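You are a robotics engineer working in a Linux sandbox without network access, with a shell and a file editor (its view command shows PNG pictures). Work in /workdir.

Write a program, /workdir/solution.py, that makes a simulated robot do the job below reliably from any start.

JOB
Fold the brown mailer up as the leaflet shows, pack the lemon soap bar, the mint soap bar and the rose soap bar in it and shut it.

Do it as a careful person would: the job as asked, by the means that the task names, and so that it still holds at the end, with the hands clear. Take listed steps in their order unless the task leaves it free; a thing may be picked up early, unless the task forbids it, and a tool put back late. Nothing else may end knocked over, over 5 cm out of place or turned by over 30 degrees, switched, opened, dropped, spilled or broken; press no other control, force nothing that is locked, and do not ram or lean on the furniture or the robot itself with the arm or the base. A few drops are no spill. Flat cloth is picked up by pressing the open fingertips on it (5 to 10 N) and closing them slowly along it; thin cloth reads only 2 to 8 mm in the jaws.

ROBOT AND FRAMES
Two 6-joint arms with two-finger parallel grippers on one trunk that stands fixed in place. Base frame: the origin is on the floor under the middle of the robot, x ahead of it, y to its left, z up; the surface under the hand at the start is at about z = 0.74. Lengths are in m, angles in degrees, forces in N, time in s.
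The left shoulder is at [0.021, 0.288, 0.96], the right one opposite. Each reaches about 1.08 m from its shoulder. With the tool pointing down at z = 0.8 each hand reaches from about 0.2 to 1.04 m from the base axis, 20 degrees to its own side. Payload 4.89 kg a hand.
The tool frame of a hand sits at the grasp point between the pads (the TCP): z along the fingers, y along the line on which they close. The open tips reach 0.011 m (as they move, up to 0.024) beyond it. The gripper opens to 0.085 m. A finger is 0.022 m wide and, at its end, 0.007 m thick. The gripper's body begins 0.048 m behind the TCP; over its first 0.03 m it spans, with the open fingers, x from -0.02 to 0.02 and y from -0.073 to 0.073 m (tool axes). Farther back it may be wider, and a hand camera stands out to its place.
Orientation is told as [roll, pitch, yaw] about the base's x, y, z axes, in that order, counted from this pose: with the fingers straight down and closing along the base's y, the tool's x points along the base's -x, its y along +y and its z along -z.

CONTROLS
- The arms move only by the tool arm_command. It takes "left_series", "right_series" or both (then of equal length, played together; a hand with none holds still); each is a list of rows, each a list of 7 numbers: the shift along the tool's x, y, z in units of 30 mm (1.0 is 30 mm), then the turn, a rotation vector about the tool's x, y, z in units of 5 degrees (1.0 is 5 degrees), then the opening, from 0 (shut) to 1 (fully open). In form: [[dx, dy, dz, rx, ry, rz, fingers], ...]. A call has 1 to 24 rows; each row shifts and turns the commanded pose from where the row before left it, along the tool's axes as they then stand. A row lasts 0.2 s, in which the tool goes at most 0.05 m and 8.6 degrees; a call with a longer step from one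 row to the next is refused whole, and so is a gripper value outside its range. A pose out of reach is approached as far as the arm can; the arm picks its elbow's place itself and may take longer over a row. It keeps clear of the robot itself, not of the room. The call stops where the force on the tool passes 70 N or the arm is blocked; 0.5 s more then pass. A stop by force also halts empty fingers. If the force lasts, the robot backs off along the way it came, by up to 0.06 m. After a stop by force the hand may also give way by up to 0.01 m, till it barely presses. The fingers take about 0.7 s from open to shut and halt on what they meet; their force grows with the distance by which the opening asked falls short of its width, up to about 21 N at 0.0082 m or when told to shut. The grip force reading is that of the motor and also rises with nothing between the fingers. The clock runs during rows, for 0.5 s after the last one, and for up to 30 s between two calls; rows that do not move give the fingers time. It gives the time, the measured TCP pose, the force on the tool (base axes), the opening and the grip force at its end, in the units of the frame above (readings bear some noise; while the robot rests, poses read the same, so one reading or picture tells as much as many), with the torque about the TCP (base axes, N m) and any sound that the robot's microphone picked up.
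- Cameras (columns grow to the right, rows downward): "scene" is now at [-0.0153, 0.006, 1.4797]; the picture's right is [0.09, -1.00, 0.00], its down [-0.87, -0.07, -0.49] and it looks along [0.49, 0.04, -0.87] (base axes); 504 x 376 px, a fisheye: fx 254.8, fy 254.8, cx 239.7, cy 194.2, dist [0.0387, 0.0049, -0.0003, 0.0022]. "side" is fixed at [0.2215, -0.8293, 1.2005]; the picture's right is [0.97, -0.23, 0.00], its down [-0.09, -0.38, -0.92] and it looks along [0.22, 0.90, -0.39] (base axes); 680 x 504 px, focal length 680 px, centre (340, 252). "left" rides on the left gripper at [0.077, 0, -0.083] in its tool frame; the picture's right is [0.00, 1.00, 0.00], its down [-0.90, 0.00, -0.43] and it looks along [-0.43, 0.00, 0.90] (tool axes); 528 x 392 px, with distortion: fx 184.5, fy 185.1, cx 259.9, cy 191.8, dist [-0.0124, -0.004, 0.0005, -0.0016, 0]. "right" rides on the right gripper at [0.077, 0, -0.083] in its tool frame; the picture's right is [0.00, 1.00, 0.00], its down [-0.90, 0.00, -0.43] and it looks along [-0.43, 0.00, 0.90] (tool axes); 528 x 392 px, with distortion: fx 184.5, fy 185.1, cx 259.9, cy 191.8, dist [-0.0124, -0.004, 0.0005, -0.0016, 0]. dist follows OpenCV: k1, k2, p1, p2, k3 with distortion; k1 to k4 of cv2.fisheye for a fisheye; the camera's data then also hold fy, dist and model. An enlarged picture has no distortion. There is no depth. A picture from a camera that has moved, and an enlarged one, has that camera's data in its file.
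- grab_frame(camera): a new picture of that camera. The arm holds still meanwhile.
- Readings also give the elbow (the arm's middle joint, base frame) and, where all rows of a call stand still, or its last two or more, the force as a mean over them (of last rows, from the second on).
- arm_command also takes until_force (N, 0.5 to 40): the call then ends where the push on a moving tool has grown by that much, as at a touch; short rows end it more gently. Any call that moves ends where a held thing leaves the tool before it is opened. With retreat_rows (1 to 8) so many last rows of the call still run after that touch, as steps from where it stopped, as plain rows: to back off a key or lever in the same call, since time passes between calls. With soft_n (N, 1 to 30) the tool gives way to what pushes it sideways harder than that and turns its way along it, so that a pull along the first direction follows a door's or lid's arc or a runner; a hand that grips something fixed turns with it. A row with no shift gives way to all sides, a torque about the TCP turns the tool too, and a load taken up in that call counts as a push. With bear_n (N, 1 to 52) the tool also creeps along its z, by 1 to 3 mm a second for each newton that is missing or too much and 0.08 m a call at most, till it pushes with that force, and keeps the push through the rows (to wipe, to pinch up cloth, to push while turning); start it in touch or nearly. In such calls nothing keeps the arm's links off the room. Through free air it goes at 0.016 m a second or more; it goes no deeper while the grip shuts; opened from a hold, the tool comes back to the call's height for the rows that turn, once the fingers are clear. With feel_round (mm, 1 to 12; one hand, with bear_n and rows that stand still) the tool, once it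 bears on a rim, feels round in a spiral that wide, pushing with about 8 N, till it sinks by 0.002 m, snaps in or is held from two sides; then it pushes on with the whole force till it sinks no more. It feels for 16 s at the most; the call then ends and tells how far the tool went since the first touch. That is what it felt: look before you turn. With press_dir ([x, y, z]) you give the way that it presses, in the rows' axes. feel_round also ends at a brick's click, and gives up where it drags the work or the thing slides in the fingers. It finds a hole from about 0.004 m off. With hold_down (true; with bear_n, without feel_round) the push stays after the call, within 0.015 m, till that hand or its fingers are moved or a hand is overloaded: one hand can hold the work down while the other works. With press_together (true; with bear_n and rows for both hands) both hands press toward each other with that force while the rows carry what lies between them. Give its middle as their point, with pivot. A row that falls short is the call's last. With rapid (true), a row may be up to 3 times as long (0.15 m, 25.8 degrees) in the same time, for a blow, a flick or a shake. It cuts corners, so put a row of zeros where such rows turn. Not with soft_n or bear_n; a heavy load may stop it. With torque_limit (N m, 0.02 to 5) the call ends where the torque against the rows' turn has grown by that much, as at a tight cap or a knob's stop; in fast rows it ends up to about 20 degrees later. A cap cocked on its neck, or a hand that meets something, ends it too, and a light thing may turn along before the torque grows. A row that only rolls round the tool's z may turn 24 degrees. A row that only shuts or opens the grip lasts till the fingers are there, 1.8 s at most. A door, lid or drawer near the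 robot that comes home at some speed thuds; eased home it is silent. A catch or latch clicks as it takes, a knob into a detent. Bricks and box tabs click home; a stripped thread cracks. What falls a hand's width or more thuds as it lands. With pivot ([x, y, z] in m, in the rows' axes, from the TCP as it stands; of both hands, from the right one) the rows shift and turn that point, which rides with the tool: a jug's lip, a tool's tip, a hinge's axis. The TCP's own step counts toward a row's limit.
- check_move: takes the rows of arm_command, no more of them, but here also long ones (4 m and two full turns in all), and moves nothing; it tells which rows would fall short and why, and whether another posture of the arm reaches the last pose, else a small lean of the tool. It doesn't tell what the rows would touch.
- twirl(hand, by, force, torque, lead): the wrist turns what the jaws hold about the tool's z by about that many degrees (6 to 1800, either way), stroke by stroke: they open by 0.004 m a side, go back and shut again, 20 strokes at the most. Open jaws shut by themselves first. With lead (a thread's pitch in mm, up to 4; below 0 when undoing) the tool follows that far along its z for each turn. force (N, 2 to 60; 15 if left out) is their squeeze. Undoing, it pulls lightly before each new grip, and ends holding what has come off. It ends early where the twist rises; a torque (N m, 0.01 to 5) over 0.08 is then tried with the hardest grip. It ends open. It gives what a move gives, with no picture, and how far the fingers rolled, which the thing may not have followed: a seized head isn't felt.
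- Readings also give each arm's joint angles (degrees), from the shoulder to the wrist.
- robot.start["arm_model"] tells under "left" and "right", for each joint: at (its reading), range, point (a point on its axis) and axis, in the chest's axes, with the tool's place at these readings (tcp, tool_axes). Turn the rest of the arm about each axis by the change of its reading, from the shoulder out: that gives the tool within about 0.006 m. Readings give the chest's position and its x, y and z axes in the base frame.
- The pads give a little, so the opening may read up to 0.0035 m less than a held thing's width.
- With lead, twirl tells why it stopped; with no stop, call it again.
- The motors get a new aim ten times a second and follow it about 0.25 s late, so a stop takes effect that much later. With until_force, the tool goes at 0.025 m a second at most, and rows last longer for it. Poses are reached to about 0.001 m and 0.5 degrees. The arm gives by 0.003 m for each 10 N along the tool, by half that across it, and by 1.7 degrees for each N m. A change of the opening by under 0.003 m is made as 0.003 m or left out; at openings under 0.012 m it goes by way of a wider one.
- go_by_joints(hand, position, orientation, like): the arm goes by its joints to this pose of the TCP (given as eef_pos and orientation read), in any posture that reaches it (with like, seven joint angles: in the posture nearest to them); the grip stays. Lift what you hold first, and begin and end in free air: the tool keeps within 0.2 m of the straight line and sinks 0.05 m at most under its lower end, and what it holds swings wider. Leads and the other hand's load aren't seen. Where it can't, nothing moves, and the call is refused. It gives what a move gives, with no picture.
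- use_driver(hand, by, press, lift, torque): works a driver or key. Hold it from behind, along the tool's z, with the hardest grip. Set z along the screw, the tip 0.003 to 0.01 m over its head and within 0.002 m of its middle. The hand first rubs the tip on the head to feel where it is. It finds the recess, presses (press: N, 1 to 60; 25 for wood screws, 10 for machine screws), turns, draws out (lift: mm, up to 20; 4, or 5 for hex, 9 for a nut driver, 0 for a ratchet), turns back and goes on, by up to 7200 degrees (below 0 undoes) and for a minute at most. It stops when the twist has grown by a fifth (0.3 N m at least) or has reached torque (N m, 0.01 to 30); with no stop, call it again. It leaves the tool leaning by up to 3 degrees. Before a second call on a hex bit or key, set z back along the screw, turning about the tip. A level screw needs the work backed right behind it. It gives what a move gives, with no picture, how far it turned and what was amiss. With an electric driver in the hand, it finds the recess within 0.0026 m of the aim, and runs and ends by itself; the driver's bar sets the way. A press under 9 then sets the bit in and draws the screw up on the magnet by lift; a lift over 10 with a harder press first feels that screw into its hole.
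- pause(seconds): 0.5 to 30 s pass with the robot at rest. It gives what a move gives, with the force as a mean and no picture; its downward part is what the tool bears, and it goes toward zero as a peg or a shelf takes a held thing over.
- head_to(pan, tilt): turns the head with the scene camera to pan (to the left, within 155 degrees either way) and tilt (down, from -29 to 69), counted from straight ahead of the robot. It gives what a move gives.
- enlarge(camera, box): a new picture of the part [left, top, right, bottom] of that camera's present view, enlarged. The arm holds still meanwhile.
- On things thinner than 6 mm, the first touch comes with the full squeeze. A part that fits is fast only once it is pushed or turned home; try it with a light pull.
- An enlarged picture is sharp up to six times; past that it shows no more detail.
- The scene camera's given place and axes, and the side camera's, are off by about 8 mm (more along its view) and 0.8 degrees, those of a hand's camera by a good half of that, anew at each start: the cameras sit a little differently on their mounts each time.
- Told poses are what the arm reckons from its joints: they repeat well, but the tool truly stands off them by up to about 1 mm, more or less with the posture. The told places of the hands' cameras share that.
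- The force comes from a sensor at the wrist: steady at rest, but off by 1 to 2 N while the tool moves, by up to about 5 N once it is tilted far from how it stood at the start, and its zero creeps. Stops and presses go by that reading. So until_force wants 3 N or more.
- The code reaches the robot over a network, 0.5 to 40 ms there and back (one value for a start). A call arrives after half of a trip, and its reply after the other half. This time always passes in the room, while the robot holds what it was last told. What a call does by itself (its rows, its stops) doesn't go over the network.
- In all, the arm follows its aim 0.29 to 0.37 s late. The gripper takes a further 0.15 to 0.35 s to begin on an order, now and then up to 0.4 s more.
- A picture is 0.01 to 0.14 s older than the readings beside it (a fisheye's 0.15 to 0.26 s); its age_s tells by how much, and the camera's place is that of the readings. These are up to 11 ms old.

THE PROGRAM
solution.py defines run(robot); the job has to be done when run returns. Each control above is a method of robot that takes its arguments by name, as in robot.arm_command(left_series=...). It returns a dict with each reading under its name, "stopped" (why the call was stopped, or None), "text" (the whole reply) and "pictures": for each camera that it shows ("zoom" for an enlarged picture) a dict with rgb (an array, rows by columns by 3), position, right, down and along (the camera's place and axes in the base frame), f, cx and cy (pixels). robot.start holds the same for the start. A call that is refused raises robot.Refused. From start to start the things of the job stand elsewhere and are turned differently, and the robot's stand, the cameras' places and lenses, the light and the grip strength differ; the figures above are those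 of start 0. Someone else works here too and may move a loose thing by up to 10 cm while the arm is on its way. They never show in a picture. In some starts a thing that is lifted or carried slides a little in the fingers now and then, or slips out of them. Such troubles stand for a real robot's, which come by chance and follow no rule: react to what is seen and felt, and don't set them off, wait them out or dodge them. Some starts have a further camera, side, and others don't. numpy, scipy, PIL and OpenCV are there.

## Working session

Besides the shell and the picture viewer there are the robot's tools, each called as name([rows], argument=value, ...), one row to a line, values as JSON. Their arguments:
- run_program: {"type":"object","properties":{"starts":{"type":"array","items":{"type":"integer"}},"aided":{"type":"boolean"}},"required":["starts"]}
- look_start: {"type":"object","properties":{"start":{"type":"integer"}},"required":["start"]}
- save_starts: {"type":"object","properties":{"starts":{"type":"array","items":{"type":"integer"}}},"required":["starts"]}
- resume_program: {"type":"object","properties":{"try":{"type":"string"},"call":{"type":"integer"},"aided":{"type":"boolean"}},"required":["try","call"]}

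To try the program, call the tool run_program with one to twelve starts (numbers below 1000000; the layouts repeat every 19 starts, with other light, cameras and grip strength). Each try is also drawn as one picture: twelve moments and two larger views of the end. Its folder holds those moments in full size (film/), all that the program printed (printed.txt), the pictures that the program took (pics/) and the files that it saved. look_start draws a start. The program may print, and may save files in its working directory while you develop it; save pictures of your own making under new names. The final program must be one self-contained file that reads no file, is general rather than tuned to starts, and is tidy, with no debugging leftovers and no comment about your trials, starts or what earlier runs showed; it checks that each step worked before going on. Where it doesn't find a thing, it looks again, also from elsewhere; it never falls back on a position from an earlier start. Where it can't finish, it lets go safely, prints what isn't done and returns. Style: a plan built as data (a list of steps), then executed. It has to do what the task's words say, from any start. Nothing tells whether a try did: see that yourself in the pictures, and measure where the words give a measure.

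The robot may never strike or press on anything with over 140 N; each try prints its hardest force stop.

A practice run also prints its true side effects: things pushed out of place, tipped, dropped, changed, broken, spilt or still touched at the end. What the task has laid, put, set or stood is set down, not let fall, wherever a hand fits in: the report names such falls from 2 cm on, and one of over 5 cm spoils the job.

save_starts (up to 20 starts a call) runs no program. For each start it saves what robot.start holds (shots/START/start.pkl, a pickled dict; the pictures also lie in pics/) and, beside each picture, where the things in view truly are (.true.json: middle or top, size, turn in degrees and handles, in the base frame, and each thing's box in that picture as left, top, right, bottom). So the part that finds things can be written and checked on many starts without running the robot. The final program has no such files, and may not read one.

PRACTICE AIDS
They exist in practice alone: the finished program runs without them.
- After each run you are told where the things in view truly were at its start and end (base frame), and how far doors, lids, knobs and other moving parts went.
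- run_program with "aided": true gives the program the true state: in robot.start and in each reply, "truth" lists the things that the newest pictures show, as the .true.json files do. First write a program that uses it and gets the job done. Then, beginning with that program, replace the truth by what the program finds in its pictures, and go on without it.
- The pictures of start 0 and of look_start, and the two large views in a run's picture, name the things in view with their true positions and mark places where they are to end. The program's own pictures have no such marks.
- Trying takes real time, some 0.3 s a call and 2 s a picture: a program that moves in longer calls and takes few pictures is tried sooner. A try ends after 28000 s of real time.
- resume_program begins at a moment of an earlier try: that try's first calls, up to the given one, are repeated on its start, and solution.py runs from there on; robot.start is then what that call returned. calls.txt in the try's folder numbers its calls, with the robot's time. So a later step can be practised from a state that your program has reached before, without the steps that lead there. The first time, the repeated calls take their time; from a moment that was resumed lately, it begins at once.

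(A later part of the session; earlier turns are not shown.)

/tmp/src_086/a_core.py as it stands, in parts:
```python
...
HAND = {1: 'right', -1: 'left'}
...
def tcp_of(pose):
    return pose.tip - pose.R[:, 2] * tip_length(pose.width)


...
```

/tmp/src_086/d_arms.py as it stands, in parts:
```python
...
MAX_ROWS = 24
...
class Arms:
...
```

```bash
cd /workdir; sed -n 200,275p runs/088_start228/log.txt | cut -c1-260; cat dev/shim.py
```

```text
 227 l -118.3,254.4,52.0 F -0,1,0 w58.8 | 
 228 l -123.2,259.5,7.5 F -0,1,0 w58.8 | 
 229 l -123.1,259.2,8.1 F -0,1,0 w42.2 | 
 230 l -164.9,-14.7,260.9 F -0,1,-1 w42.2 | lemo(-165,-16,263/0)
  fit 231 share 0.88 at [352.8 -49.  -78.2] err [-0.4  0.5  0.2] l2 tf-2 rlw-1 llw0 0.1s
 232 l -25.6,3.5,86.5 F -0,1,-0 w42.2 | lemo(-26,3,88/0)
 233 l -25.2,4.5,9.4 F -0,1,0 w42.2 | lemo(-26,4,12/0)
 234 l -25.2,4.7,33.6 F -1,0,-0 w46.6 | 
 235 l -9.5,4.0,35.2 F -0,0,0 w24.8 | 
 236 l -15.3,4.8,39.7 F 0,1,-0 | lemo(-53,5,11/-4)
  bar 239 lemon 0.20 at [-53.1   5.   -2.8] err [-0.2 -0.   1. ]
== 13 pack the mint soap bar (call 241, 508 s)
  carry 1 (42.0, -10) yaw -120 [[225, 82, 36, -120], [225, 82, 36, -78], [225, -25, 36, -78], [165, -14, 86, -78]] tight 10 0.1s
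 242 r 217.3,73.7,78.3 F 0,0,0 w59.2 | M0.1,0.5/0.4
  bar 244 mint 0.32 at [226.3  86.6 -41.8] err [ 1.   0.2 -1. ]
  carry 1 (42.0, -10) yaw 60 [[226, 86, 36, 60], [226, 86, 36, 60], [226, -24, 36, 60], [165, -14, 86, -78]] tight 0 0.0s
  carry 1 (42.0, -10) yaw 60 [[226, 86, 36, 60], [226, 86, 36, 60], [226, -24, 36, 60], [165, -14, 86, -78]] tight 0 0.1s
 247 r 234.5,95.9,78.1 F -0,-1,1 w58.8 | 
  bar 249 mint 0.33 at [226.1  85.7 -41.8] err [ 0.   0.2 -1. ]
  carry 1 (42.0, -10) yaw -120 [[226, 85, 36, -120], [226, 85, 36, -78], [226, -24, 36, -78], [165, -14, 86, -78]] tight 60 0.0s
  carry 1 (42.0, -10) yaw -120 [[226, 85, 36, -120], [226, 85, 36, -78], [226, -24, 36, -78], [165, -14, 86, -78]] tight 60 0.1s
 252 r 217.3,76.6,78.5 F 1,0,1 w59.6 | 
  bar 254 mint 0.33 at [226.3  86.6 -41.8] err [ 1.   0.2 -1. ]
  carry 1 (42.0, -10) yaw 60 [[226, 86, 36, 60], [226, 86, 36, 60], [226, -24, 36, 60], [165, -14, 86, -78]] tight 0 0.0s
  carry 1 (42.0, -10) yaw 60 [[226, 86, 36, 60], [226, 86, 36, 60], [226, -24, 36, 60], [165, -14, 86, -78]] tight 0 0.1s
 257 r 234.3,95.8,77.6 F -1,-1,1 w59.2 | 
  bar 259 mint 0.34 at [226.1  85.7 -41.8] err [ 0.   0.2 -1. ]
  carry 1 (42.0, -10) yaw -120 [[226, 85, 36, -120], [226, 85, 36, -78], [226, -24, 36, -78], [165, -14, 86, -78]] tight 60 0.0s
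!! Trouble while trying to pack the mint soap bar: the mint bar is not where it was seen
  fit 265 share 0.88 at [352.5 -49.  -78.1] err [0.1 0.5 0.1] l2 tf-2 rlw-0 llw1 0.1s
  bar 267 lemon 0.16 at [-51.8   6.4  -5.9] err [ 1. -1. -2.]
  bar 267 lemon 0.19 at [-53.8   6.8  -2.9] err [1. 1. 1.]
  bar 267 mint 0.31 at [226.3  84.6 -41.9] err [-1.  0. -1.]
  bar 267 rose 0.30 at [295.2 178.4  87.1] err [-2.  0. -1.]
  carry 1 (42.0, -10) yaw -120 [[226, 84, 36, -120], [226, 84, 36, -78], [226, -25, 36, -78], [165, -14, 86, -78]] tight 35 0.1s
 268 r 217.4,76.0,78.4 F 0,0,0 w59.2 | 
  bar 270 mint 0.33 at [226.8  86.6 -41.9] err [ 1.  0. -1.]
  carry 1 (42.0, -10) yaw 60 [[226, 86, 36, 60], [226, 86, 36, 60], [226, -24, 36, 60], [165, -14, 86, -78]] tight 0 0.0s
  carry 1 (42.0, -10) yaw 60 [[226, 86, 36, 60], [226, 86, 36, 60], [226, -24, 36, 60], [165, -14, 86, -78]] tight 0 0.1s
 273 r 234.3,96.0,77.7 F 1,-0,1 w58.8 | 
  bar 275 mint 0.35 at [226.3  84.6 -41.9] err [-1.  0. -1.]
  carry 1 (42.0, -10) yaw -120 [[226, 84, 36, -120], [226, 84, 36, -78], [226, -25, 36, -78], [165, -14, 86, -78]] tight 35 0.0s
  carry 1 (42.0, -10) yaw -120 [[226, 84, 36, -120], [226, 84, 36, -78], [226, -25, 36, -78], [165, -14, 86, -78]] tight 35 0.1s
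 278 r 217.0,75.9,78.0 F 1,-0,0 w58.8 | 
  bar 280 mint 0.32 at [226.8  86.6 -41.9] err [ 1.  0. -1.]
  carry 1 (42.0, -10) yaw 60 [[226, 86, 36, 60], [226, 86, 36, 60], [226, -24, 36, 60], [165, -14, 86, -78]] tight 0 0.0s
  carry 1 (42.0, -10) yaw 60 [[226, 86, 36, 60], [226, 86, 36, 60], [226, -24, 36, 60], [165, -14, 86, -78]] tight 0 0.1s
 283 r 233.6,96.0,77.3 F -0,-1,1 w59.6 | 
  bar 285 mint 0.32 at [226.5  85.6 -41.9] err [ 0.  0. -1.]
  carry 1 (42.0, -10) yaw -120 [[226, 85, 36, -120], [226, 85, 36, -78], [226, -24, 36, -78], [165, -14, 86, -78]] tight 55 0.0s
!! Trouble while trying to pack the mint soap bar: the mint bar is not where it was seen
  fit 291 share 0.90 at [352.6 -48.9 -78.2] err [0.1 0.4 0.2] l2 tf-1 rlw-0 llw1 0.1s
  bar 293 lemon 0.16 at [-51.8   6.2  -5.8] err [ 1.  -0.9 -2. ]
  bar 293 lemon 0.20 at [-53.8   6.6  -2.8] err [1.  1.1 1. ]
  bar 293 mint 0.31 at [226.2  84.8 -41.8] err [-1.   0.1 -1. ]
  bar 293 rose 0.30 at [294.9 178.7  87.2] err [-2.   0.1 -1. ]
  carry 1 (42.0, -10) yaw -120 [[226, 84, 36, -120], [226, 84, 36, -78], [226, -25, 36, -78], [165, -14, 86, -78]] tight 36 0.1s
 294 r 216.9,76.0,77.4 F 1,-0,0 w59.2 | 
  bar 296 mint 0.32 at [226.6  86.7 -41.8] err [ 1.   0.1 -1. ]
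  carry 1 (42.0, -10) yaw 60 [[226, 86, 36, 60], [226, 86, 36, 60], [226, -25, 36, 60], [165, -14, 86, -78]] tight 0 0.0s
  carry 1 (42.0, -10) yaw 60 [[226, 86, 36, 60], [226, 86, 36, 60], [226, -25, 36, 60], [165, -14, 86, -78]] tight 0 0.1s
 299 r 234.2,96.0,77.3 F -0,-1,1 w59.6 | 
  bar 301 mint 0.35 at [226.4  85.8 -41.8] err [ 0.   0.1 -1. ]
  carry 1 (42.0, -10) yaw -120 [[226, 85, 36, -120], [226, 85, 36, -78], [226, -24, 36, -78], [165, -14, 86, -78]] tight 58 0.0s
  carry 1 (42.0, -10) yaw -120 [[226, 85, 36, -120], [226, 85, 36, -78], [226, -24, 36, -78], [165, -14, 86, -78]] tight 58 0.1s
 304 r 216.9,76.4,77.2 F 0,0,0 w59.2 | 
  bar 306 mint 0.33 at [226.4  85.8 -41.8] err [ 0.   0.1 -1. ]
  carry 1 (42.0, -10) yaw -120 [[226, 85, 36, -120], [226, 85, 36, -78], [226, -24, 36, -78], [165, -14, 86, -78]] tight 58 0.0s
 307 r 220.0,80.7,50.5 F 1,0,0 w59.2 | 
 308 r 225.0,86.5,6.4 F 1,0,0 w59.2 | 
 309 r 225.4,86.9,7.2 F 1,0,-0 w42.2 | mint(226,87,11/-42)
 310 r 164.1,-15.5,84.8 F 1,-0,-0 w42.2 | mint(165,-15,89/0)
  fit 311 share 0.86 at [352.8 -49.  -78.1] err [-0.1  0.6  0. ] l2 tf-2 rlw-0 llw1 0.1s
 312 r 24.7,4.0,85.4 F 0,-0,1 w42.2 | mint(25,4,90/0)
 313 r 25.2,4.0,7.6 F 1,0,1 w42.2 | mint(25,4,12/0)
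 314 r 25.0,4.0,30.3 F 1,-0,0 w46.6 | 


# ================================================================ DEBUG SHIM
import pickle, time, traceback, builtins
np.set_printoptions(precision=1, suppress=True, linewidth=200)
_log = open('log.txt', 'w')
def log(*a): _log.write(' '.join(str(x) for x in a) + '\n'); _log.flush()
def print(*a): builtins.print(*a); log('!!', *a)
PIV = {'left outer wall': (-93, 0), 'right outer wall': (93, 0), 'back wall': (0, 51.7), 'front wall': (0, -51.7)}
CEN = {'left lid wing': (-105.5, 164.2), 'right lid wing': (105.5, 164.2), 'left back ear': (-112.7, 81.5), 'right back ear': (112.7, 81.5), 'left front ear': (-112.7, -81.5), 'right front ear': (112.7, -81.5),
       'left inner wall': (-193.8, 0), 'right inner wall': (193.8, 0), 'left wall top': (-159.7, 0), 'right wall top': (159.7, 0), 'left outer wall': (-124.7, 0), 'right outer wall': (124.7, 0), 'tuck flap': (0, 242.3), 'lid': (0, 164.4), 'back wall': (0, 83.2), 'front wall': (0, -82.5)}
def true_frame(rep):
    A, B = [], []; yaw0 = None
    for t in rep.get('truth') or []:
        n = t['name'][13:]
        if t['name'] == 'brown mailer': A.append((0, 0)); B.append(t['centre'][:2]); yaw0 = t['yaw']
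        if t['name'].startswith('brown mailer '):
            if n in PIV: A.append(PIV[n]); B.append(t['pivot'][:2])
            if n in CEN and t['centre'][2] < .7425: A.append(CEN[n]); B.append(t['centre'][:2])
    if yaw0 is None: return None
    A = np.array(A, float); B = np.array(B) * 1000; a, b_ = A - A.mean(0), B - B.mean(0)
    yaw = np.degrees(np.arctan2((a[:, 0] * b_[:, 1] - a[:, 1] * b_[:, 0]).sum(), (a * b_).sum())) if len(A) > 2 else yaw0
    o = B.mean(0) - rot('z', yaw)[:2, :2] @ A.mean(0)
    return Frame(o[0], o[1], 740, yaw)
_seen, G = {}, {'job': None, 'n': 0, 'rep': {}, 'step': ''}
def off(M, T): d = M.local(T.origin); return np.array([d[0], d[1], (T.yaw - M.yaw + 180) % 360 - 180])
def angles(rep):
    out = []; job = G['job']; T = true_frame(rep)
    if T and job.mailer:
        v = off(job.frame, T)
        if 'M' not in _seen or np.abs((v - _seen['M']) * [1, 1, 2]).max() > .9: out.append('M%.1f,%.1f/%.1f' % tuple(v)); _seen['M'] = v
    for t in rep.get('truth') or []:
        if 'now' in t and 'mailer' in t['name']:
            k = ''.join(w[0] for w in t['name'].split()[2:]).upper()
            if abs(t['now'] - _seen.get(k, 0)) > 1.9: out.append(k + '=%.0f' % t['now']); _seen[k] = t['now']
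        if t['name'].endswith('soap bar') and 'goal' not in t['name'] and job.mailer:
            v = np.r_[np.array(t['centre']) * 1000, t['yaw']]; k = t['name'][:4]
            if k not in _seen or np.abs(v - _seen[k]).max() > 2.5:
                _seen[k] = v; out.append('%s(%.0f,%.0f,%.0f/%.0f%s)' % (k, *job.frame.local(v[:3]), (v[3] - job.frame.yaw + 90) % 180 - 90, '/t%s' % t['tilt'] if t.get('tilt') else ''))
        if 'mailer' not in t['name'] and 'soap bar' not in t['name'] and 'centre' in t:
            v = np.array(t['centre']) * 1000; K = _seen.setdefault('_' + t['name'], [])
            d = [np.abs(v - w).max() for w in K]
            if not d or min(d) > 1.6:
                if d and min(d) < 30: out.append('MOVED %s %s' % (t['name'], v))
                K.append(v)
    return ' '.join(sorted(out))
class Spy:
    def __init__(s, robot): s._r = robot; s.start = robot.start; s.Refused = robot.Refused
    def __getattr__(s, name):
        def call(**k):
            r = getattr(s._r, name)(**k); G['n'] += 1; G['rep'] = r
            if name in ('enlarge', 'grab_frame'):
                p = dict(r['pictures']['zoom' if name == 'enlarge' else k['camera']]); job = G['job']
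                p.update(camera=k['camera'], tag=G['step'], truth=r.get('truth'), cams={n: dict(vars(c)) for n, c in job.cameras.items()},
                         mailer=job.mailer and (*job.frame.origin, job.frame.yaw, job.mailer.angles))
                pickle.dump(p, open('v%03d.pkl' % G['n'], 'wb'))
            if r.get('stopped'): log('   (%d %s)' % (G['n'], r['stopped'][:75]))
            for l in r['text'].split('\n'):
                if 'heard' in l or 'out of reach' in l: log('   (%d %s)' % (G['n'], l[:120]))
            return r
        return call
def wrap(cls, name, after):
    f = getattr(cls, name) if cls else globals()[name]
    def g(*a, **k):
        t = time.process_time(); r = f(*a, **k); G['dt'] = time.process_time() - t; after(r, *a, **k); return r
    setattr(cls, name, g) if cls else globals().__setitem__(name, g)
def _moved(r, arms, ways, **k):
    job = G['job']; s = ' %d' % G['n']
    if not job.mailer: return
    for side in ways:
        p = arms.measured(side)
        s += ' %s %.1f,%.1f,%.1f F %.0f,%.0f,%.0f' % (HAND[side][0], *job.frame.local(p.tip), *job.force(side)) + (' w%.1f' % p.width if p.width > 1 else '')
    a = angles(arms.reply)
    if a or r or any(np.abs(job.force(side)).max() > 3.5 or job.frame.local(arms.aim[side].tip)[2] < 100 for side in ways): log(s, '|', a)
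wrap(Arms, 'move', _moved)
def _fit(r, pictures, mailer, loose=(), **k):
    T = true_frame(G['rep'])
    log('  fit %d share %.2f at %s' % (G['n'], r[1], place_of(r[0].frame)), 'err %s' % off(r[0].frame, T) if T else '', ' '.join('%s%.0f' % (''.join(w[0] for w in n.split()), r[0].angles[n]) for n in loose), '%.1fs' % G['dt'])
wrap(None, 'fit', _fit)
wrap(None, 'gauge', lambda r, p, m, name: log('  gauge', name, r, angles(G['rep'])))
def _bar(r, picture, name, centre, distance, cell):
    T = [t for t in G['rep'].get('truth') or [] if t['name'] == name + ' soap bar']
    if r[0] > .1 or distance < 130: log('  bar %d %s %.2f at %s' % (G['n'], name, r[0], np.r_[G['job'].frame.local(r[1].origin)[:2], (r[1].yaw - G['job'].frame.yaw + 90) % 180 - 90]), 'err %s' % np.r_[r[1].origin[:2] - np.array(T[0]['centre'][:2]) * 1000, (r[1].yaw - T[0]['yaw'] + 90) % 180 - 90] if T else '')
wrap(None, 'search_bar', _bar)
wrap(None, 'next_place', lambda r, job, slack: log('  next', r, 'cost now %.0f' % awkwardness(job, place_of(job.frame)), 'z %.1f edge %.0f' % (job.frame.origin[2], job.clutter.front_edge)))
wrap(None, 'best_carry', lambda r, job, bar, routes, grasps: log('  carry', r.side, tuple(r.grasp), 'yaw %.0f' % r.start.yaw, [[*map(int, job.frame.local(f.origin)[:2]), int(w), int(f.yaw)] for f, w in r.stops], 'tight %.0f' % tightness(job, r), '%.1fs' % G['dt']))
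wrap(Job, 'feel_level', lambda r, *a: log('  level %.1f' % r))
def state(job):
    F = lambda f: (*map(float, f.origin), float(f.yaw))
    return dict(mailer=(F(job.frame), job.mailer.angles), cams={n: dict(vars(c)) for n, c in job.cameras.items()}, bars={n: F(b) for n, b in job.bars.items()},
                edge=job.clutter.front_edge, redge=job.clutter.right_edge, room=np.int8(np.clip(job.clutter.room, -120, 120)), aim={s: tuple(p) for s, p in job.arms.aim.items()},
                extra={k: v for k, v in vars(job).items() if k not in ('robot', 'arms', 'cameras', 'wide', 'mailer', 'clutter', 'bars')})
def restore(job, S):
    job.mailer = Mailer(Frame(*S['mailer'][0]), S['mailer'][1]); job.bars = {n: Frame(*b) for n, b in S['bars'].items()}
    for n, c in S['cams'].items(): vars(job.cameras[n]).update(c)
    job.clutter = Clutter.__new__(Clutter); job.clutter.room = np.float32(S['room']); job.clutter.front_edge = S.get('edge', 200); job.clutter.right_edge = S.get('redge', -600); job.arms.aim = {s: Pose(*p) for s, p in S['aim'].items()}
    vars(job).update(S.get('extra', {})); job.wide = job.grab('scene')
def run(robot):
    job = G['job'] = Job(Spy(robot)); plan = build_plan(); first = 0
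    if RESUME:
        import zlib, base64
        S = pickle.loads(zlib.decompress(base64.b64decode(RESUME))); first, G['n'] = S['index'], S['n']; restore(job, S)
    try:
        if 'before' in globals(): before(job)
        for index, step in list(enumerate(plan))[first:LAST]:
            G['step'] = step.name; log('== %d %s (call %d, %.0f s)' % (index, step.name, G['n'], job.arms.reply['clock']))
            if job.clutter: pickle.dump({**state(job), 'index': index, 'n': G['n']}, open('s%02d.pkl' % index, 'wb'))
            if not carry_out(job, step): print('Not done: ' + step.name); break
        if 'after' in globals(): after(job)
    except Exception: log(traceback.format_exc()); raise
    log('ALL', ' '.join('%s=%.0f' % (k, v) for k, v in sorted(_seen.items()) if k.isupper() and k != 'M' and abs(v) > .9)); log('END', job.arms.reply['clock'])
```

```bash
cd /workdir; grep -n "^==" runs/088_start229/log.txt; awk '/^== 10/,0' runs/088_start229/log.txt | cut -c1-220 | head -90
```

```text
1:== 0 find the blank and the bars (call 0, 0 s)
11:== 1 make room round the blank (call 33, 44 s)
24:== 2 fold the front wall up (call 44, 67 s)
43:== 3 raise the back wall and the lid (call 63, 113 s)
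68:== 4 crease the back wall (call 88, 172 s)
79:== 5 fold the left back ear in (call 100, 211 s)
91:== 6 fold the left front ear in (call 113, 248 s)
101:== 7 fold the right back ear in (call 128, 286 s)
113:== 8 fold the right front ear in (call 141, 322 s)
124:== 9 square the front and back walls (call 156, 360 s)
135:== 10 fold the right side wall up and roll it in (call 167, 387 s)
164:== 11 fold the left side wall up and roll it in (call 194, 434 s)
== 10 fold the right side wall up and roll it in (call 167, 387 s)
 168 l -30.3,-4.8,39.7 F -0,-1,0 | 
 169 l -21.4,0.7,11.5 F -1,-2,-0 | 
 170 l -21.4,0.6,4.9 F -1,-6,24 | 
  fit 171 share 0.83 at [ 375.5   51.5 -105.1] err [0.5 0.  0. ] l-1 tf-0 rlw-2 llw-28 0.1s
 173 r 217.5,-12.2,9.1 F -1,0,1 | 
   (174 stopped in row 6 (right hand): the force on the tool changed by as much as )
 175 l -21.3,0.8,4.9 F -1,-6,28 | 
 175 r 217.7,-12.1,3.1 F -1,1,2 | 
 176 r 216.8,-12.4,15.1 F -0,0,0 | 
  level -0.3
 177 r 233.1,-11.6,0.5 F 8,1,5 | 
 178 r 194.7,-12.3,60.3 F 3,-1,5 | M0.1,0.4/-0.1 RIW=55 RWT=11
 179 r 242.9,-12.5,19.9 F -1,0,1 | RIW=24 RWT=1
 180 r 243.1,-11.4,3.3 F -1,0,1 | 
 181 r 54.0,-11.6,92.6 F 1,0,1 | RIW=52 ROW=90 RWT=12
 182 r 75.1,14.2,49.3 F -1,-2,0 w46.0 | RIW=116 ROW=87 RWT=9
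 183 r 82.7,21.0,34.9 F -3,-1,2 w27.5 | RBE=90 RIW=140 ROW=90 RWT=13
 184 l -21.5,1.4,8.7 F -2,-2,-0 | M2.6,0.7/-0.1 RWT=11
 185 r 90.2,21.3,25.5 F 1,-1,3 w10.5 | M1.5,-0.1/0.3 RIW=123 RWT=55
 186 r 89.9,21.3,17.1 F 1,-1,12 w9.2 | M0.1,1.4/-0.6 RIW=120 RWT=60
 187 r 89.9,21.5,15.0 F 2,-1,18 w9.5 | RIW=104 RWT=76
   (188 heard: click)
 188 r 89.7,20.9,13.5 F 3,-1,25 w9.5 | RIW=94 RWT=86
 189 r 89.4,20.7,12.5 F 4,0,34 w9.5 | M-0.5,0.8/-0.1 RIW=87 RWT=93
 190 r 89.7,20.6,13.7 F -2,-1,0 w9.5 | 
 192 l -110.9,-20.3,168.7 F -0,-1,-0 | M0.5,0.3/0.1
  fit 194 share 0.93 at [ 375.7   50.8 -105.2] err [-0.1  0.2  0.3] l1 tf-1 rlw-1 llw0 0.1s
  gauge right outer wall 90 
== 11 fold the left side wall up and roll it in (call 194, 434 s)
 195 r 29.8,-4.5,40.1 F -0,-0,0 | 
 196 r 20.4,0.7,12.1 F -0,-0,-0 | 
 197 r 20.3,0.6,5.0 F 4,-2,23 | 
  fit 198 share 0.88 at [ 375.5   50.4 -105.2] err [-0.8 -0.1 -0. ] l1 tf-0 rlw0 llw1 0.1s
 199 l -217.2,-12.2,129.4 F -1,-1,-0 | M-0.8,-0.1/-0.0
 200 l -216.9,-12.1,9.8 F -1,-2,-0 | 
   (201 stopped in row 7 (left hand): the force on the tool changed by as much as w)
 202 r 19.8,1.0,4.8 F 1,-3,25 | 
 202 l -216.7,-12.1,3.2 F -1,-1,0 | 
 203 l -217.5,-13.0,15.0 F -1,-1,-1 | 
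  level -0.2
 204 l -233.5,-11.7,0.4 F -9,-1,2 | MOVED red ringed valve [452. 281. 774.]
 205 l -195.3,-11.9,60.4 F -5,0,4 | LIW=55 LWT=12
 206 l -243.5,-12.6,19.5 F -1,-1,0 | LIW=24 M-0.7,0.3/0.5
 207 l -243.3,-11.9,3.9 F -1,-0,1 | MOVED blue ringed valve [451. 343. 775.]
 208 l -54.6,-12.2,91.5 F -2,-2,1 | LIW=52
 209 l -78.9,11.3,61.8 F -3,-2,19 w62.5 | BW=90 LBE=125 LFE=95 LIW=103 LOW=71 LWT=14 M0.2,2.5/-1.3
 210 l -81.9,19.1,41.7 F 5,4,11 w63.5 | LBE=87 LFE=88 LIW=107 LOW=66 LWT=10
 211 r 21.4,1.4,8.7 F -1,-0,-0 | 
   (212 stopped in row 3 (left hand): the held thing left the tool; the commanded p)
 213 l -90.3,16.7,33.5 F -3,-1,10 w72.0 | LOW=57 M-1.5,-1.3/0.0
 214 l -91.0,16.2,32.5 F -7,2,43 w72.0 | 
 215 l -91.5,16.1,32.2 F -7,1,54 w72.0 | 
 216 l -91.2,16.1,32.5 F -5,-0,38 w72.0 | 
 217 l -84.6,17.0,36.9 F -2,-2,4 w66.0 | LIW=111 LOW=51 M11.4,3.7/1.0
 218 l -89.7,16.6,31.4 F -1,-1,6 w70.5 | LBE=86 LOW=46 M11.4,3.7/1.5
 219 l -91.5,16.4,25.9 F -8,0,23 w72.0 | LIW=113 LOW=43 M12.5,2.9/2.2
 220 l -92.5,16.0,24.7 F -12,1,32 w72.0 | 
 221 l -94.2,15.6,23.0 F -16,1,38 w72.0 | LOW=39
 222 l -95.8,15.5,20.6 F -23,-1,44 w72.0 | LOW=35 LWT=13 M14.4,2.6/2.3
 223 l -95.5,15.1,19.8 F -23,-0,53 w72.7 | LFE=85 LIW=110 LWT=15 M15.4,2.7/2.3
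 224 l -89.9,15.1,21.4 F -3,-3,5 w72.0 | LIW=114 LWT=12 M20.6,2.0/2.1
 225 l -84.1,18.9,33.5 F -1,-2,2 w51.2 | LBE=80 LFE=80 LIW=129 LOW=20 LWT=9 M32.7,11.5/0.3
 226 l -88.7,19.2,29.8 F 2,-4,13 w42.0 | LBE=67 LFE=65 LIW=137 LOW=3 LWT=6
 227 l -89.3,20.9,26.6 F -2,4,39 w45.2 | LIW=139 LWT=3
 228 l -89.2,21.5,25.4 F -1,9,47 w46.7 | M32.8,10.5/-0.2
 229 l -89.2,22.2,23.6 F -1,15,52 w49.3 | LIW=141 LWT=1
 230 l -89.1,22.7,21.8 F -3,16,59 w51.2 | 
 231 l -89.6,21.3,23.3 F -2,9,25 w50.5 | FW=88 M32.5,10.4/0.3
 232 l -84.0,19.3,32.4 F -1,-5,5 w30.7 | BW=88 LWT=5 M34.5,9.6/-1.2 RIW=89
 233 l -85.2,19.6,32.2 F 11,-4,23 w30.7 | LFE=67 LIW=146 LWT=0 M33.4,9.5/-1.5
 234 l -86.8,22.6,27.5 F 5,7,42 w39.3 | 
 235 l -87.0,23.0,25.5 F 5,11,49 w42.0 | 
 236 l -87.4,23.4,23.8 F 4,15,54 w44.7 | 
 237 l -88.2,22.2,24.0 F 4,11,26 w44.5 | M32.4,9.2/-0.9
 238 l -84.1,19.7,31.7 F 0,-3,5 w30.0 | LWT=4 M33.1,8.9/-1.8
 239 r 20.9,0.8,5.0 F 3,-2,23 | LOW=-0
   (240 stopped in row 7 (left hand): the held thing left the tool; the commanded p)
 241 l -200.3,-20.6,180.0 F -0,-1,-1 | LBE=77 LFE=74 LOW=13 M29.8,8.5/-1.0 RWT=89
 242 r 109.9,-20.2,168.9 F -1,-0,-0 | LIW=88 M31.1,8.8/-1.5
 243 r 345.9,140.7,209.6 F -1,0,-0 l -271.9,-27.8,209.5 F -1,-0,-1 | M31.1,9.0/-0.8
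  fit 244 share 0.31 at [ 387.9   58.9 -106.6] err [42.5  0.3  0.6] l-0 tf-0 rlw0 llw0 0.1s
  fit 247 share 0.70 at [ 375.6   18.  -106.4] err [-0.1  0.4  0.4] l0 tf-1 rlw-1 llw-0 0.1s
  gauge left outer wall 12 M-0.1,0.4/0.4
!! Trouble while trying to fold the left side wall up and roll it in: the left outer wall stands at 12 degrees instead of 90
  fit 253 share 0.78 at [ 375.4   17.9 -106.5] err [-0.3  0.5  0.5] l-0 tf-1 rlw-1 llw-0 0.1s
  bar 255 lemon 0.31 at [-283.8  142.    52.5] err [ 1.  -1.1 -1. ]
  bar 255 mint 0.39 at [240.5  61.2  79.5] err [0.  0.9 1. ]
  bar 255 rose 0.26 at [201.1 385.3  16.5] err [0.  1.9 3. ]
 256 r 106.4,-21.7,87.9 F -0,-0,0 l -124.0,-6.7,30.0 F -1,-1,1 | LOW=6
```

```bash
cd /workdir; cat > /tmp/x_lag.py <<'EOF'

LAG = {'rows': 0}
def _play(self, tracks, guard):
    arguments, aim = {'until_force': guard} if guard else {}, dict(self.aim)
    for side, track in tracks.items():
        rows = arguments[HAND[side] + '_series'] = []
        w0 = self.aim[side].width; n = min(len(track), MAX_ROWS)
        for i, pose in enumerate(track[:MAX_ROWS]):
            j = i + 1 - LAG['rows'] if i < n - 1 else i + 1
            width = w0 if j < 0 else track[min(j, len(track) - 1)].width
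            shift = aim[side].R.T @ (tcp_of(pose) - tcp_of(aim[side])) / 30
            turn = Rotation.from_matrix(aim[side].R.T @ pose.R).as_rotvec(degrees=True) / 5
            rows.append([*map(float, shift), *map(float, turn), float(np.clip(width / 85, 0, 1))])
            aim[side] = pose
    self.reply, self.aim = self.robot.arm_command(**arguments), aim
    self.clicks += bool(re.search(r'heard:.*click', self.reply['text']))
Arms.play = _play
EOF
cp /tmp/x_lag.py /tmp/x_lag2.py; echo "LAG['rows'] = 2; ATTEMPTS = 1" >> /tmp/x_lag2.py
cat >> /tmp/x_lag2.py <<'EOF'
_bp = build_plan
def build_plan(): return [s._replace(attempts=1) for s in _bp()]
EOF
dev/build resume=runs/088_start229/s11.pkl last=12 extra=/tmp/x_lag2.py
```

```text
resume at call 194
```

resume_program(try="088_start229", call=194, aided=true)

```text
start 229: the program ran to its end; ended at 485 s after 28 calls; force stops 0; side effects: none; picture: runs/091_start229/film.png
truly, at the start (base frame, m): brown mailer middle [0.311, -0.013, 0.741], turned -103.0 degrees; lemon soap bar middle [0.591, 0.251, 0.748], turned 127.0 degrees; brown mailer inside top [0.315, -0.014, 0.743], turned -103.0 degrees; mint soap bar middle [0.36, -0.231, 0.748], turned 160.0 degrees; rose soap bar middle [0.688, -0.286, 0.748], turned -93.0 degrees; filter housing middle [0.565, -0.453, 0.789], turned -90.0 degrees; blue button middle [0.52, 0.28, 0.747], turned -90.0 degrees; filter housing middle [0.475, -0.453, 0.789], turned -90.0 degrees; red button middle [0.52, 0.338, 0.747], turned -90.0 degrees; red ringed valve middle [0.45, 0.28, 0.774], turned -90.0 degrees; silt cartridge middle [0.56, -0.535, 0.783], turned -90.0 degrees; blue ringed valve middle [0.45, 0.338, 0.774], turned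 -90.0 degrees; mineral cartridge middle [0.48, -0.535, 0.783], turned -90.0 degrees; soap parcel leaflet middle [0.773, 0.0, 0.873], turned -88.0 degrees; filter housing middle [0.385, -0.453, 0.789], turned -90.0 degrees; brown mailer left lid wing middle [0.495, 0.053, 0.741], turned to 0.0 degrees (shut 90.0, open 0.0)
truly, at the end (base frame, m): brown mailer middle [0.374, 0.051, 0.741], turned -106.0 degrees; lemon soap bar middle [0.591, 0.251, 0.748], turned 127.0 degrees; brown mailer inside top [0.378, 0.05, 0.743], turned -106.0 degrees; mint soap bar middle [0.366, -0.231, 0.748], turned 152.0 degrees; rose soap bar middle [0.688, -0.286, 0.748], turned -93.0 degrees; blue ringed valve middle [0.45, 0.338, 0.774], turned -90.0 degrees; red ringed valve middle [0.452, 0.281, 0.774], turned -94.0 degrees; brown mailer left lid wing middle [0.453, 0.137, 0.854], turned to 0.5 degrees (shut 90.0, open 0.0); filter housing middle [0.385, -0.453, 0.789], turned -90.0 degrees; filter housing middle [0.475, -0.453, 0.789], turned -90.0 degrees; spout ring middle [0.367, 0.305, 0.746], turned -90.0 degrees; valve collar middle [0.355, 0.385, 0.754], turned -90.0 degrees; red button middle [0.52, 0.338, 0.747], turned -90.0 degrees; brown mailer left wall top middle [0.399, 0.138, 0.805], turned to 89.4 degrees (shut 90.0, open 0.0); blue button middle [0.52, 0.28, 0.747], turned -90.0 degrees; filter housing middle [0.565, -0.453, 0.789], turned -90.0 degrees
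truly, parts that move: brown mailer left lid wing turns from 90 (shut) to 0 (open) degrees: 0 at the start, 0 to 0.7 on the way, 0.5 at the end; brown mailer left inner wall turns from 90 (shut) to 0 (open) degrees: -0 at the start, -0 to 139.7 on the way, 90 at the end; brown mailer back wall turns from 90 (shut) to 0 (open) degrees: -0 at the start, -0 to 147.2 on the way, 89.4 at the end; brown mailer right back ear turns from 90 (shut) to 0 (open) degrees: 0 at the start, -11.6 to 158 on the way, 89.4 at the end; brown mailer front wall turns from 90 (shut) to 0 (open) degrees: 0 at the start, 0 to 151.6 on the way, 90.8 at the end; brown mailer left back ear turns from 90 (shut) to 0 (open) degrees: 0 at the start, -26.1 to 158.7 on the way, 89.5 at the end; brown mailer lid turns from 90 (shut) to 0 (open) degrees: -0 at the start, -0 to 6 on the way, 0.3 at the end; brown mailer right outer wall turns from 90 (shut) to 0 (open) degrees: -0 at the start, -0 to 90.5 on the way, 89.6 at the end
```

```bash
cd /workdir; cut -c1-200 runs/091_start229/log.txt; sed -i "s/LAG\['rows'\] = 2/LAG['rows'] = 4/" /tmp/x_lag2.py; dev/build resume=runs/088_start229/s11.pkl last=12 extra=/tmp/x_lag2.py; head -30 runs/088_start229/calls.txt | cut -c1-200;  sed -n 205,212p runs/088_start229/calls.txt | cut -c1-300; sed -n 205,212p runs/090_start229/calls.txt | cut -c1-300
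```

```text
== 11 fold the left side wall up and roll it in (call 196, 436 s)
 197 r 29.5,-4.4,40.3 F -1,-0,0 | BW=89 FW=91 LBE=94 LFE=91 M-0.1,-0.2/0.2 RBE=89 RFE=90 RIW=87 ROW=90 RWT=92 lemo(-250,155,8/52) mint(274,65,8/77) rose(243,390,8/12)
 198 r 20.4,0.9,12.3 F -1,-0,0 | 
 199 r 20.2,0.9,4.9 F 3,-2,23 | 
  fit 200 share 0.87 at [ 375.4   50.4 -105.3] err [-0.8 -0.   0. ] l1 tf-0 rlw0 llw1 0.1s
 202 l -216.8,-12.1,9.7 F -1,-1,0 | 
   (203 stopped in row 6 (left hand): the force on the tool changed by as much as w)
 204 r 19.7,1.0,4.9 F 1,-3,25 | 
 204 l -216.7,-12.0,3.2 F -0,-1,1 | 
 205 l -217.0,-12.9,15.4 F -1,-2,-1 | 
  level -0.2
 206 l -233.4,-12.1,0.3 F -9,-2,2 | 
 207 l -195.2,-11.8,60.4 F -5,-1,4 | LIW=54 LWT=12
 208 l -242.9,-12.0,19.9 F -0,-1,-0 | LIW=24
 209 l -243.3,-11.9,3.6 F -0,-1,1 | MOVED blue ringed valve [451. 343. 775.] MOVED red ringed valve [452. 281. 774.]
 210 l -54.1,-13.3,91.2 F -2,-1,1 | LIW=53
 211 l -75.7,12.8,47.8 F -0,-2,1 w45.5 | LIW=118 LOW=88 LWT=9
 212 l -82.9,20.0,33.5 F 2,-4,2 w27.5 | LBE=90 LIW=140 LOW=90 LWT=13
 213 r 21.0,1.5,8.9 F -0,-0,-1 | M-2.6,0.5/0.0
 214 l -90.4,20.6,24.3 F -1,-1,2 w10.7 | LIW=124 LWT=54 M-1.8,-1.1/-1.0
 215 l -90.7,20.1,15.8 F -1,-2,18 w9.2 | LIW=116 LWT=64 M-0.4,-1.0/-0.5
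   (216 heard: click)
 216 l -90.5,19.7,13.9 F -3,-0,19 w9.5 | LIW=100 LWT=81
 217 l -90.4,19.4,12.5 F -1,1,29 w10.0 | LIW=90 LWT=90 M-0.6,-1.7/-1.0
 218 l -90.2,19.0,13.5 F -0,-4,5 w10.0 | 
  fit 222 share 0.88 at [ 374.2   51.1 -106.2] err [ 0.1 -0.2  0.2] l2 tf-1 rlw-0 llw1 0.1s
  gauge left outer wall 90 M0.1,-0.2/0.2
ALL BW=89 FW=91 LBE=90 LFE=91 LIW=90 LOW=90 LWT=90 RBE=89 RFE=90 RIW=87 ROW=90 RWT=92
END 484.6
resume at call 194
1 2.1 s arm_command
2 3.2 s head_to
3 4.3 s pause
4 4.3 s grab_frame
5 8.1 s arm_command
6 12.2 s arm_command
7 13.9 s arm_command
8 16.2 s arm_command
9 17.2 s pause
10 17.3 s grab_frame
11 19.6 s arm_command
12 20.6 s pause
13 20.6 s grab_frame
14 22.9 s arm_command
15 24.0 s pause
16 24.0 s grab_frame
17 26.3 s arm_command
18 28.6 s arm_command
19 29.6 s pause
20 29.7 s grab_frame
21 32.0 s arm_command
22 33.0 s pause
23 33.0 s grab_frame
24 35.4 s arm_command
25 36.4 s pause
26 36.4 s grab_frame
27 38.9 s arm_command
28 39.9 s pause
29 40.0 s grab_frame
30 40.0 s enlarge
205 453.7 s arm_command
206 455.1 s arm_command
207 456.2 s arm_command
208 459.4 s arm_command
209 462.7 s arm_command
210 464.0 s arm_command
211 464.9 s arm_command
212 466.8 s arm_command
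205 453.7 s arm_command
206 455.1 s arm_command
207 456.2 s arm_command
208 459.4 s arm_command
209 460.4 s pause
210 460.4 s grab_frame
211 463.7 s arm_command
212 463.8 s enlarge
```

resume_program(try="088_start229", call=194, aided=true)

```text
start 229: the program ran to its end; ended at 485 s after 29 calls; force stops 0; side effects: none; picture: runs/092_start229/film.png
truly, at the start (base frame, m): brown mailer middle [0.311, -0.013, 0.741], turned -103.0 degrees; lemon soap bar middle [0.591, 0.251, 0.748], turned 127.0 degrees; brown mailer inside top [0.315, -0.014, 0.743], turned -103.0 degrees; mint soap bar middle [0.36, -0.231, 0.748], turned 160.0 degrees; rose soap bar middle [0.688, -0.286, 0.748], turned -93.0 degrees; filter housing middle [0.565, -0.453, 0.789], turned -90.0 degrees; blue button middle [0.52, 0.28, 0.747], turned -90.0 degrees; filter housing middle [0.475, -0.453, 0.789], turned -90.0 degrees; red button middle [0.52, 0.338, 0.747], turned -90.0 degrees; red ringed valve middle [0.45, 0.28, 0.774], turned -90.0 degrees; silt cartridge middle [0.56, -0.535, 0.783], turned -90.0 degrees; blue ringed valve middle [0.45, 0.338, 0.774], turned -90.0 degrees; mineral cartridge middle [0.48, -0.535, 0.783], turned -90.0 degrees; soap parcel leaflet middle [0.773, 0.0, 0.873], turned -88.0 degrees; filter housing middle [0.385, -0.453, 0.789], turned -90.0 degrees; brown mailer left lid wing middle [0.495, 0.053, 0.741], turned to 0.0 degrees (shut 90.0, open 0.0)
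truly, at the end (base frame, m): brown mailer middle [0.375, 0.05, 0.741], turned -106.0 degrees; lemon soap bar middle [0.591, 0.251, 0.748], turned 127.0 degrees; brown mailer inside top [0.379, 0.049, 0.743], turned -106.0 degrees; mint soap bar middle [0.366, -0.231, 0.748], turned 152.0 degrees; rose soap bar middle [0.688, -0.286, 0.748], turned -93.0 degrees; blue ringed valve middle [0.45, 0.338, 0.774], turned -90.0 degrees; red ringed valve middle [0.452, 0.281, 0.774], turned -94.0 degrees; brown mailer left lid wing middle [0.454, 0.137, 0.854], turned to 0.5 degrees (shut 90.0, open 0.0); filter housing middle [0.385, -0.453, 0.789], turned -90.0 degrees; filter housing middle [0.475, -0.453, 0.789], turned -90.0 degrees; spout ring middle [0.367, 0.305, 0.746], turned -90.0 degrees; valve collar middle [0.355, 0.385, 0.754], turned -90.0 degrees; red button middle [0.52, 0.338, 0.747], turned -90.0 degrees; brown mailer left wall top middle [0.4, 0.137, 0.804], turned to 92.6 degrees (shut 90.0, open 0.0); blue button middle [0.52, 0.28, 0.747], turned -90.0 degrees; filter housing middle [0.565, -0.453, 0.789], turned -90.0 degrees
truly, parts that move: brown mailer left lid wing turns from 90 (shut) to 0 (open) degrees: 0 at the start, 0 to 0.6 on the way, 0.5 at the end; brown mailer left inner wall turns from 90 (shut) to 0 (open) degrees: 0.3 at the start, 0 to 140.3 on the way, 86.7 at the end; brown mailer left wall top turns from 90 (shut) to 0 (open) degrees: 0.2 at the start, -0 to 93.9 on the way, 92.6 at the end; brown mailer right wall top turns from 90 (shut) to 0 (open) degrees: 92.1 at the start, 92 to 92.1 on the way, 92 at the end; brown mailer right inner wall turns from 90 (shut) to 0 (open) degrees: 87.2 at the start, 87.2 to 87.3 on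 the way, 87.3 at the end; brown mailer front wall turns from 90 (shut) to 0 (open) degrees: 90.8 at the start, 90.8 to 90.8 on the way, 90.8 at the end; brown mailer right outer wall turns from 90 (shut) to 0 (open) degrees: 89.6 at the start, 89.6 to 89.6 on the way, 89.6 at the end; brown mailer right front ear turns from 90 (shut) to 0 (open) degrees: 89.5 at the start, 89.5 to 89.5 on the way, 89.5 at the end
```

```bash
cd /workdir; cut -c1-200 runs/092_start229/log.txt | sed -n 14,24p; echo; cut -c1-200 runs/089_start229/log.txt | head -40; sed -i "s/LAG\['rows'\] = 4/LAG['rows'] = -2/" /tmp/x_lag2.py; dev/build resume=runs/088_start229/s11.pkl last=12 extra=/tmp/x_lag2.py; ls runs/088_start229/ runs/088_start229/film | head -80
```

```text
 208 l -243.5,-12.4,19.9 F -1,-1,-0 | LIW=24 LWT=1
 209 l -243.3,-12.3,3.9 F -1,-1,0 | MOVED blue ringed valve [451. 343. 775.]
 210 l -54.6,-12.7,91.9 F -2,-1,1 | LIW=52 LOW=90 LWT=12
 211 l -75.9,13.4,48.5 F -1,-2,0 w45.2 | LIW=116 LOW=88 LWT=10
 212 l -82.8,20.2,33.4 F 3,-3,-1 w27.5 | LBE=90 LIW=140 LOW=90 LWT=12 M-1.1,0.3/0.3
 213 r 20.7,1.1,8.9 F -0,-1,-0 | M-3.1,0.6/0.0
 214 l -90.3,20.5,24.6 F -1,-2,1 w16.0 | LIW=129 LWT=42 M-4.0,-1.1/-0.8
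 215 l -91.5,19.9,17.1 F -4,-3,16 w9.2 | LIW=120 LWT=60 M-1.5,-0.0/0.0
 216 l -91.5,19.9,15.5 F -4,-1,22 w9.2 | LIW=108 LWT=72
   (217 heard: click)
 217 l -91.3,19.5,13.6 F -3,-0,29 w9.5 | LIW=94 LWT=87

    [('liw', 52.5), ('fw', 90.8), ('riw', 87.3), ('bw', 88.7), ('lwt', 12.1), ('row', 89.6), ('rfe', 89.5), ('rbe', 89.4), ('rwt', 92.1), ('llw', 0.5), ('l', 0.4)]
 214 l -83.3,-12.3,92.4 F -0,-1,1 w58.5 | BW=89 FW=91 LIW=54 LOW=90 LWT=11 M-0.7,0.3/0.4 RBE=89 RFE=90 RIW=87 ROW=90 RWT=92 lemo(-250,155,8/52) mint(274,65,8/77) rose(243,390,8/12)
    [('liw', 54.4), ('lwt', 10.8), ('fw', 90.8), ('riw', 87.3), ('bw', 88.7), ('row', 89.6), ('rfe', 89.5), ('llw', 0.5), ('rbe', 89.4), ('rwt', 92.1), ('low', 90.4)]
 220 l -79.6,-5.5,78.1 F -2,-1,1 w61.5 | LFE=91 LIW=72 LWT=13
    [('liw', 71.8), ('lwt', 12.8), ('fw', 90.7), ('riw', 87.3), ('bw', 88.7), ('low', 90.4), ('row', 89.6), ('rfe', 89.5), ('lfe', 91.3), ('llw', 0.5), ('rbe', 89.4)]
 226 l -78.2,0.7,66.3 F -0,-1,1 w61.5 | LBE=94 LIW=90
    [('lwt', 11.2), ('liw', 89.9), ('low', 90.4), ('fw', 90.7), ('lfe', 91.3), ('riw', 87.3), ('bw', 88.7), ('lbe', 94.5), ('row', 89.6), ('rfe', 89.5), ('rbe', 89.4)]
 232 l -77.3,7.5,56.1 F -1,-2,1 w54.8 | LIW=106 LOW=88 LWT=10
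    [('liw', 105.7), ('lwt', 9.9), ('low', 88.0), ('lbe', 94.5), ('lfe', 91.3), ('fw', 90.7), ('riw', 87.3), ('bw', 88.7), ('row', 89.6), ('rfe', 89.5), ('rbe', 89.4)]
 238 l -75.8,14.3,47.0 F -0,-3,1 w44.7 | LIW=119
    [('liw', 118.6), ('lwt', 8.7), ('low', 87.6), ('lbe', 94.5), ('lfe', 91.3), ('fw', 90.7), ('riw', 87.3), ('bw', 88.7), ('row', 89.6), ('rfe', 89.5), ('rbe', 89.4)]
ALL BW=89 FW=91 LBE=94 LFE=91 LIW=119 LOW=88 LWT=10 RBE=89 RFE=90 RIW=87 ROW=90 RWT=92
END 479.9
resume at call 194
runs/088_start229/:
calls.txt
film
film.png
log.txt
pics
printed.txt
s01.pkl
s02.pkl
s03.pkl
s04.pkl
s05.pkl
s06.pkl
s07.pkl
s08.pkl
s09.pkl
s10.pkl
s11.pkl
solution.py
v004.pkl
v010.pkl
v013.pkl
v016.pkl
v020.pkl
v023.pkl
v026.pkl
v029.pkl
v030.pkl
v031.pkl
v032.pkl
v041.pkl
v042.pkl
v043.pkl
v048.pkl
v063.pkl
v067.pkl
v088.pkl
v092.pkl
v100.pkl
v104.pkl
v113.pkl
v117.pkl
v124.pkl
v127.pkl
v132.pkl
v141.pkl
v145.pkl
v152.pkl
v155.pkl
v160.pkl
v167.pkl
v171.pkl
v194.pkl
v198.pkl
v244.pkl
v246.pkl
v247.pkl
v253.pkl
v254.pkl
v255.pkl
v263.pkl
v265.pkl
v266.pkl
v267.pkl
v268.pkl
v275.pkl
v279.pkl
v337.pkl
v343.pkl
v344.pkl
v345.pkl
v349.pkl
v404.pkl
v410.pkl
v411.pkl
v412.pkl

runs/088_start229/film:
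00_0s.png
01_35s.png
```

resume_program(try="088_start229", call=194, aided=true)

```text
start 229: the program ran to its end; ended at 485 s after 30 calls; force stops 0; side effects: none; picture: runs/093_start229/film.png
truly, at the start (base frame, m): brown mailer middle [0.311, -0.013, 0.741], turned -103.0 degrees; lemon soap bar middle [0.591, 0.251, 0.748], turned 127.0 degrees; brown mailer inside top [0.315, -0.014, 0.743], turned -103.0 degrees; mint soap bar middle [0.36, -0.231, 0.748], turned 160.0 degrees; rose soap bar middle [0.688, -0.286, 0.748], turned -93.0 degrees; filter housing middle [0.565, -0.453, 0.789], turned -90.0 degrees; blue button middle [0.52, 0.28, 0.747], turned -90.0 degrees; filter housing middle [0.475, -0.453, 0.789], turned -90.0 degrees; red button middle [0.52, 0.338, 0.747], turned -90.0 degrees; red ringed valve middle [0.45, 0.28, 0.774], turned -90.0 degrees; silt cartridge middle [0.56, -0.535, 0.783], turned -90.0 degrees; blue ringed valve middle [0.45, 0.338, 0.774], turned -90.0 degrees; mineral cartridge middle [0.48, -0.535, 0.783], turned -90.0 degrees; soap parcel leaflet middle [0.773, 0.0, 0.873], turned -88.0 degrees; filter housing middle [0.385, -0.453, 0.789], turned -90.0 degrees; brown mailer left lid wing middle [0.495, 0.053, 0.741], turned to 0.0 degrees (shut 90.0, open 0.0)
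truly, at the end (base frame, m): brown mailer middle [0.376, 0.05, 0.741], turned -106.0 degrees; lemon soap bar middle [0.591, 0.251, 0.748], turned 127.0 degrees; brown mailer inside top [0.38, 0.049, 0.743], turned -106.0 degrees; mint soap bar middle [0.366, -0.231, 0.748], turned 152.0 degrees; rose soap bar middle [0.688, -0.286, 0.748], turned -93.0 degrees; blue ringed valve middle [0.45, 0.338, 0.774], turned -90.0 degrees; red ringed valve middle [0.451, 0.281, 0.774], turned -93.0 degrees; brown mailer left lid wing middle [0.455, 0.137, 0.854], turned to 0.5 degrees (shut 90.0, open 0.0); filter housing middle [0.385, -0.453, 0.789], turned -90.0 degrees; filter housing middle [0.475, -0.453, 0.789], turned -90.0 degrees; spout ring middle [0.367, 0.305, 0.746], turned -90.0 degrees; valve collar middle [0.355, 0.385, 0.754], turned -90.0 degrees; red button middle [0.52, 0.338, 0.747], turned -90.0 degrees; brown mailer left wall top middle [0.4, 0.137, 0.804], turned to 92.6 degrees (shut 90.0, open 0.0); blue button middle [0.52, 0.28, 0.747], turned -90.0 degrees; valve collar middle [0.355, 0.46, 0.754], turned -90.0 degrees
truly, parts that move: brown mailer left lid wing turns from 90 (shut) to 0 (open) degrees: 0 at the start, 0 to 0.6 on the way, 0.5 at the end; brown mailer left inner wall turns from 90 (shut) to 0 (open) degrees: 0.3 at the start, 0 to 140.1 on the way, 86.7 at the end; brown mailer left wall top turns from 90 (shut) to 0 (open) degrees: 0.2 at the start, -0 to 93.9 on the way, 92.6 at the end; brown mailer right wall top turns from 90 (shut) to 0 (open) degrees: 92.1 at the start, 92 to 92.1 on the way, 92 at the end; brown mailer right inner wall turns from 90 (shut) to 0 (open) degrees: 87.2 at the start, 87.2 to 87.3 on the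 way, 87.3 at the end; brown mailer front wall turns from 90 (shut) to 0 (open) degrees: 90.8 at the start, 90.7 to 90.8 on the way, 90.7 at the end; brown mailer right outer wall turns from 90 (shut) to 0 (open) degrees: 89.6 at the start, 89.6 to 89.6 on the way, 89.6 at the end; brown mailer right front ear turns from 90 (shut) to 0 (open) degrees: 89.5 at the start, 89.5 to 89.5 on the way, 89.5 at the end
```

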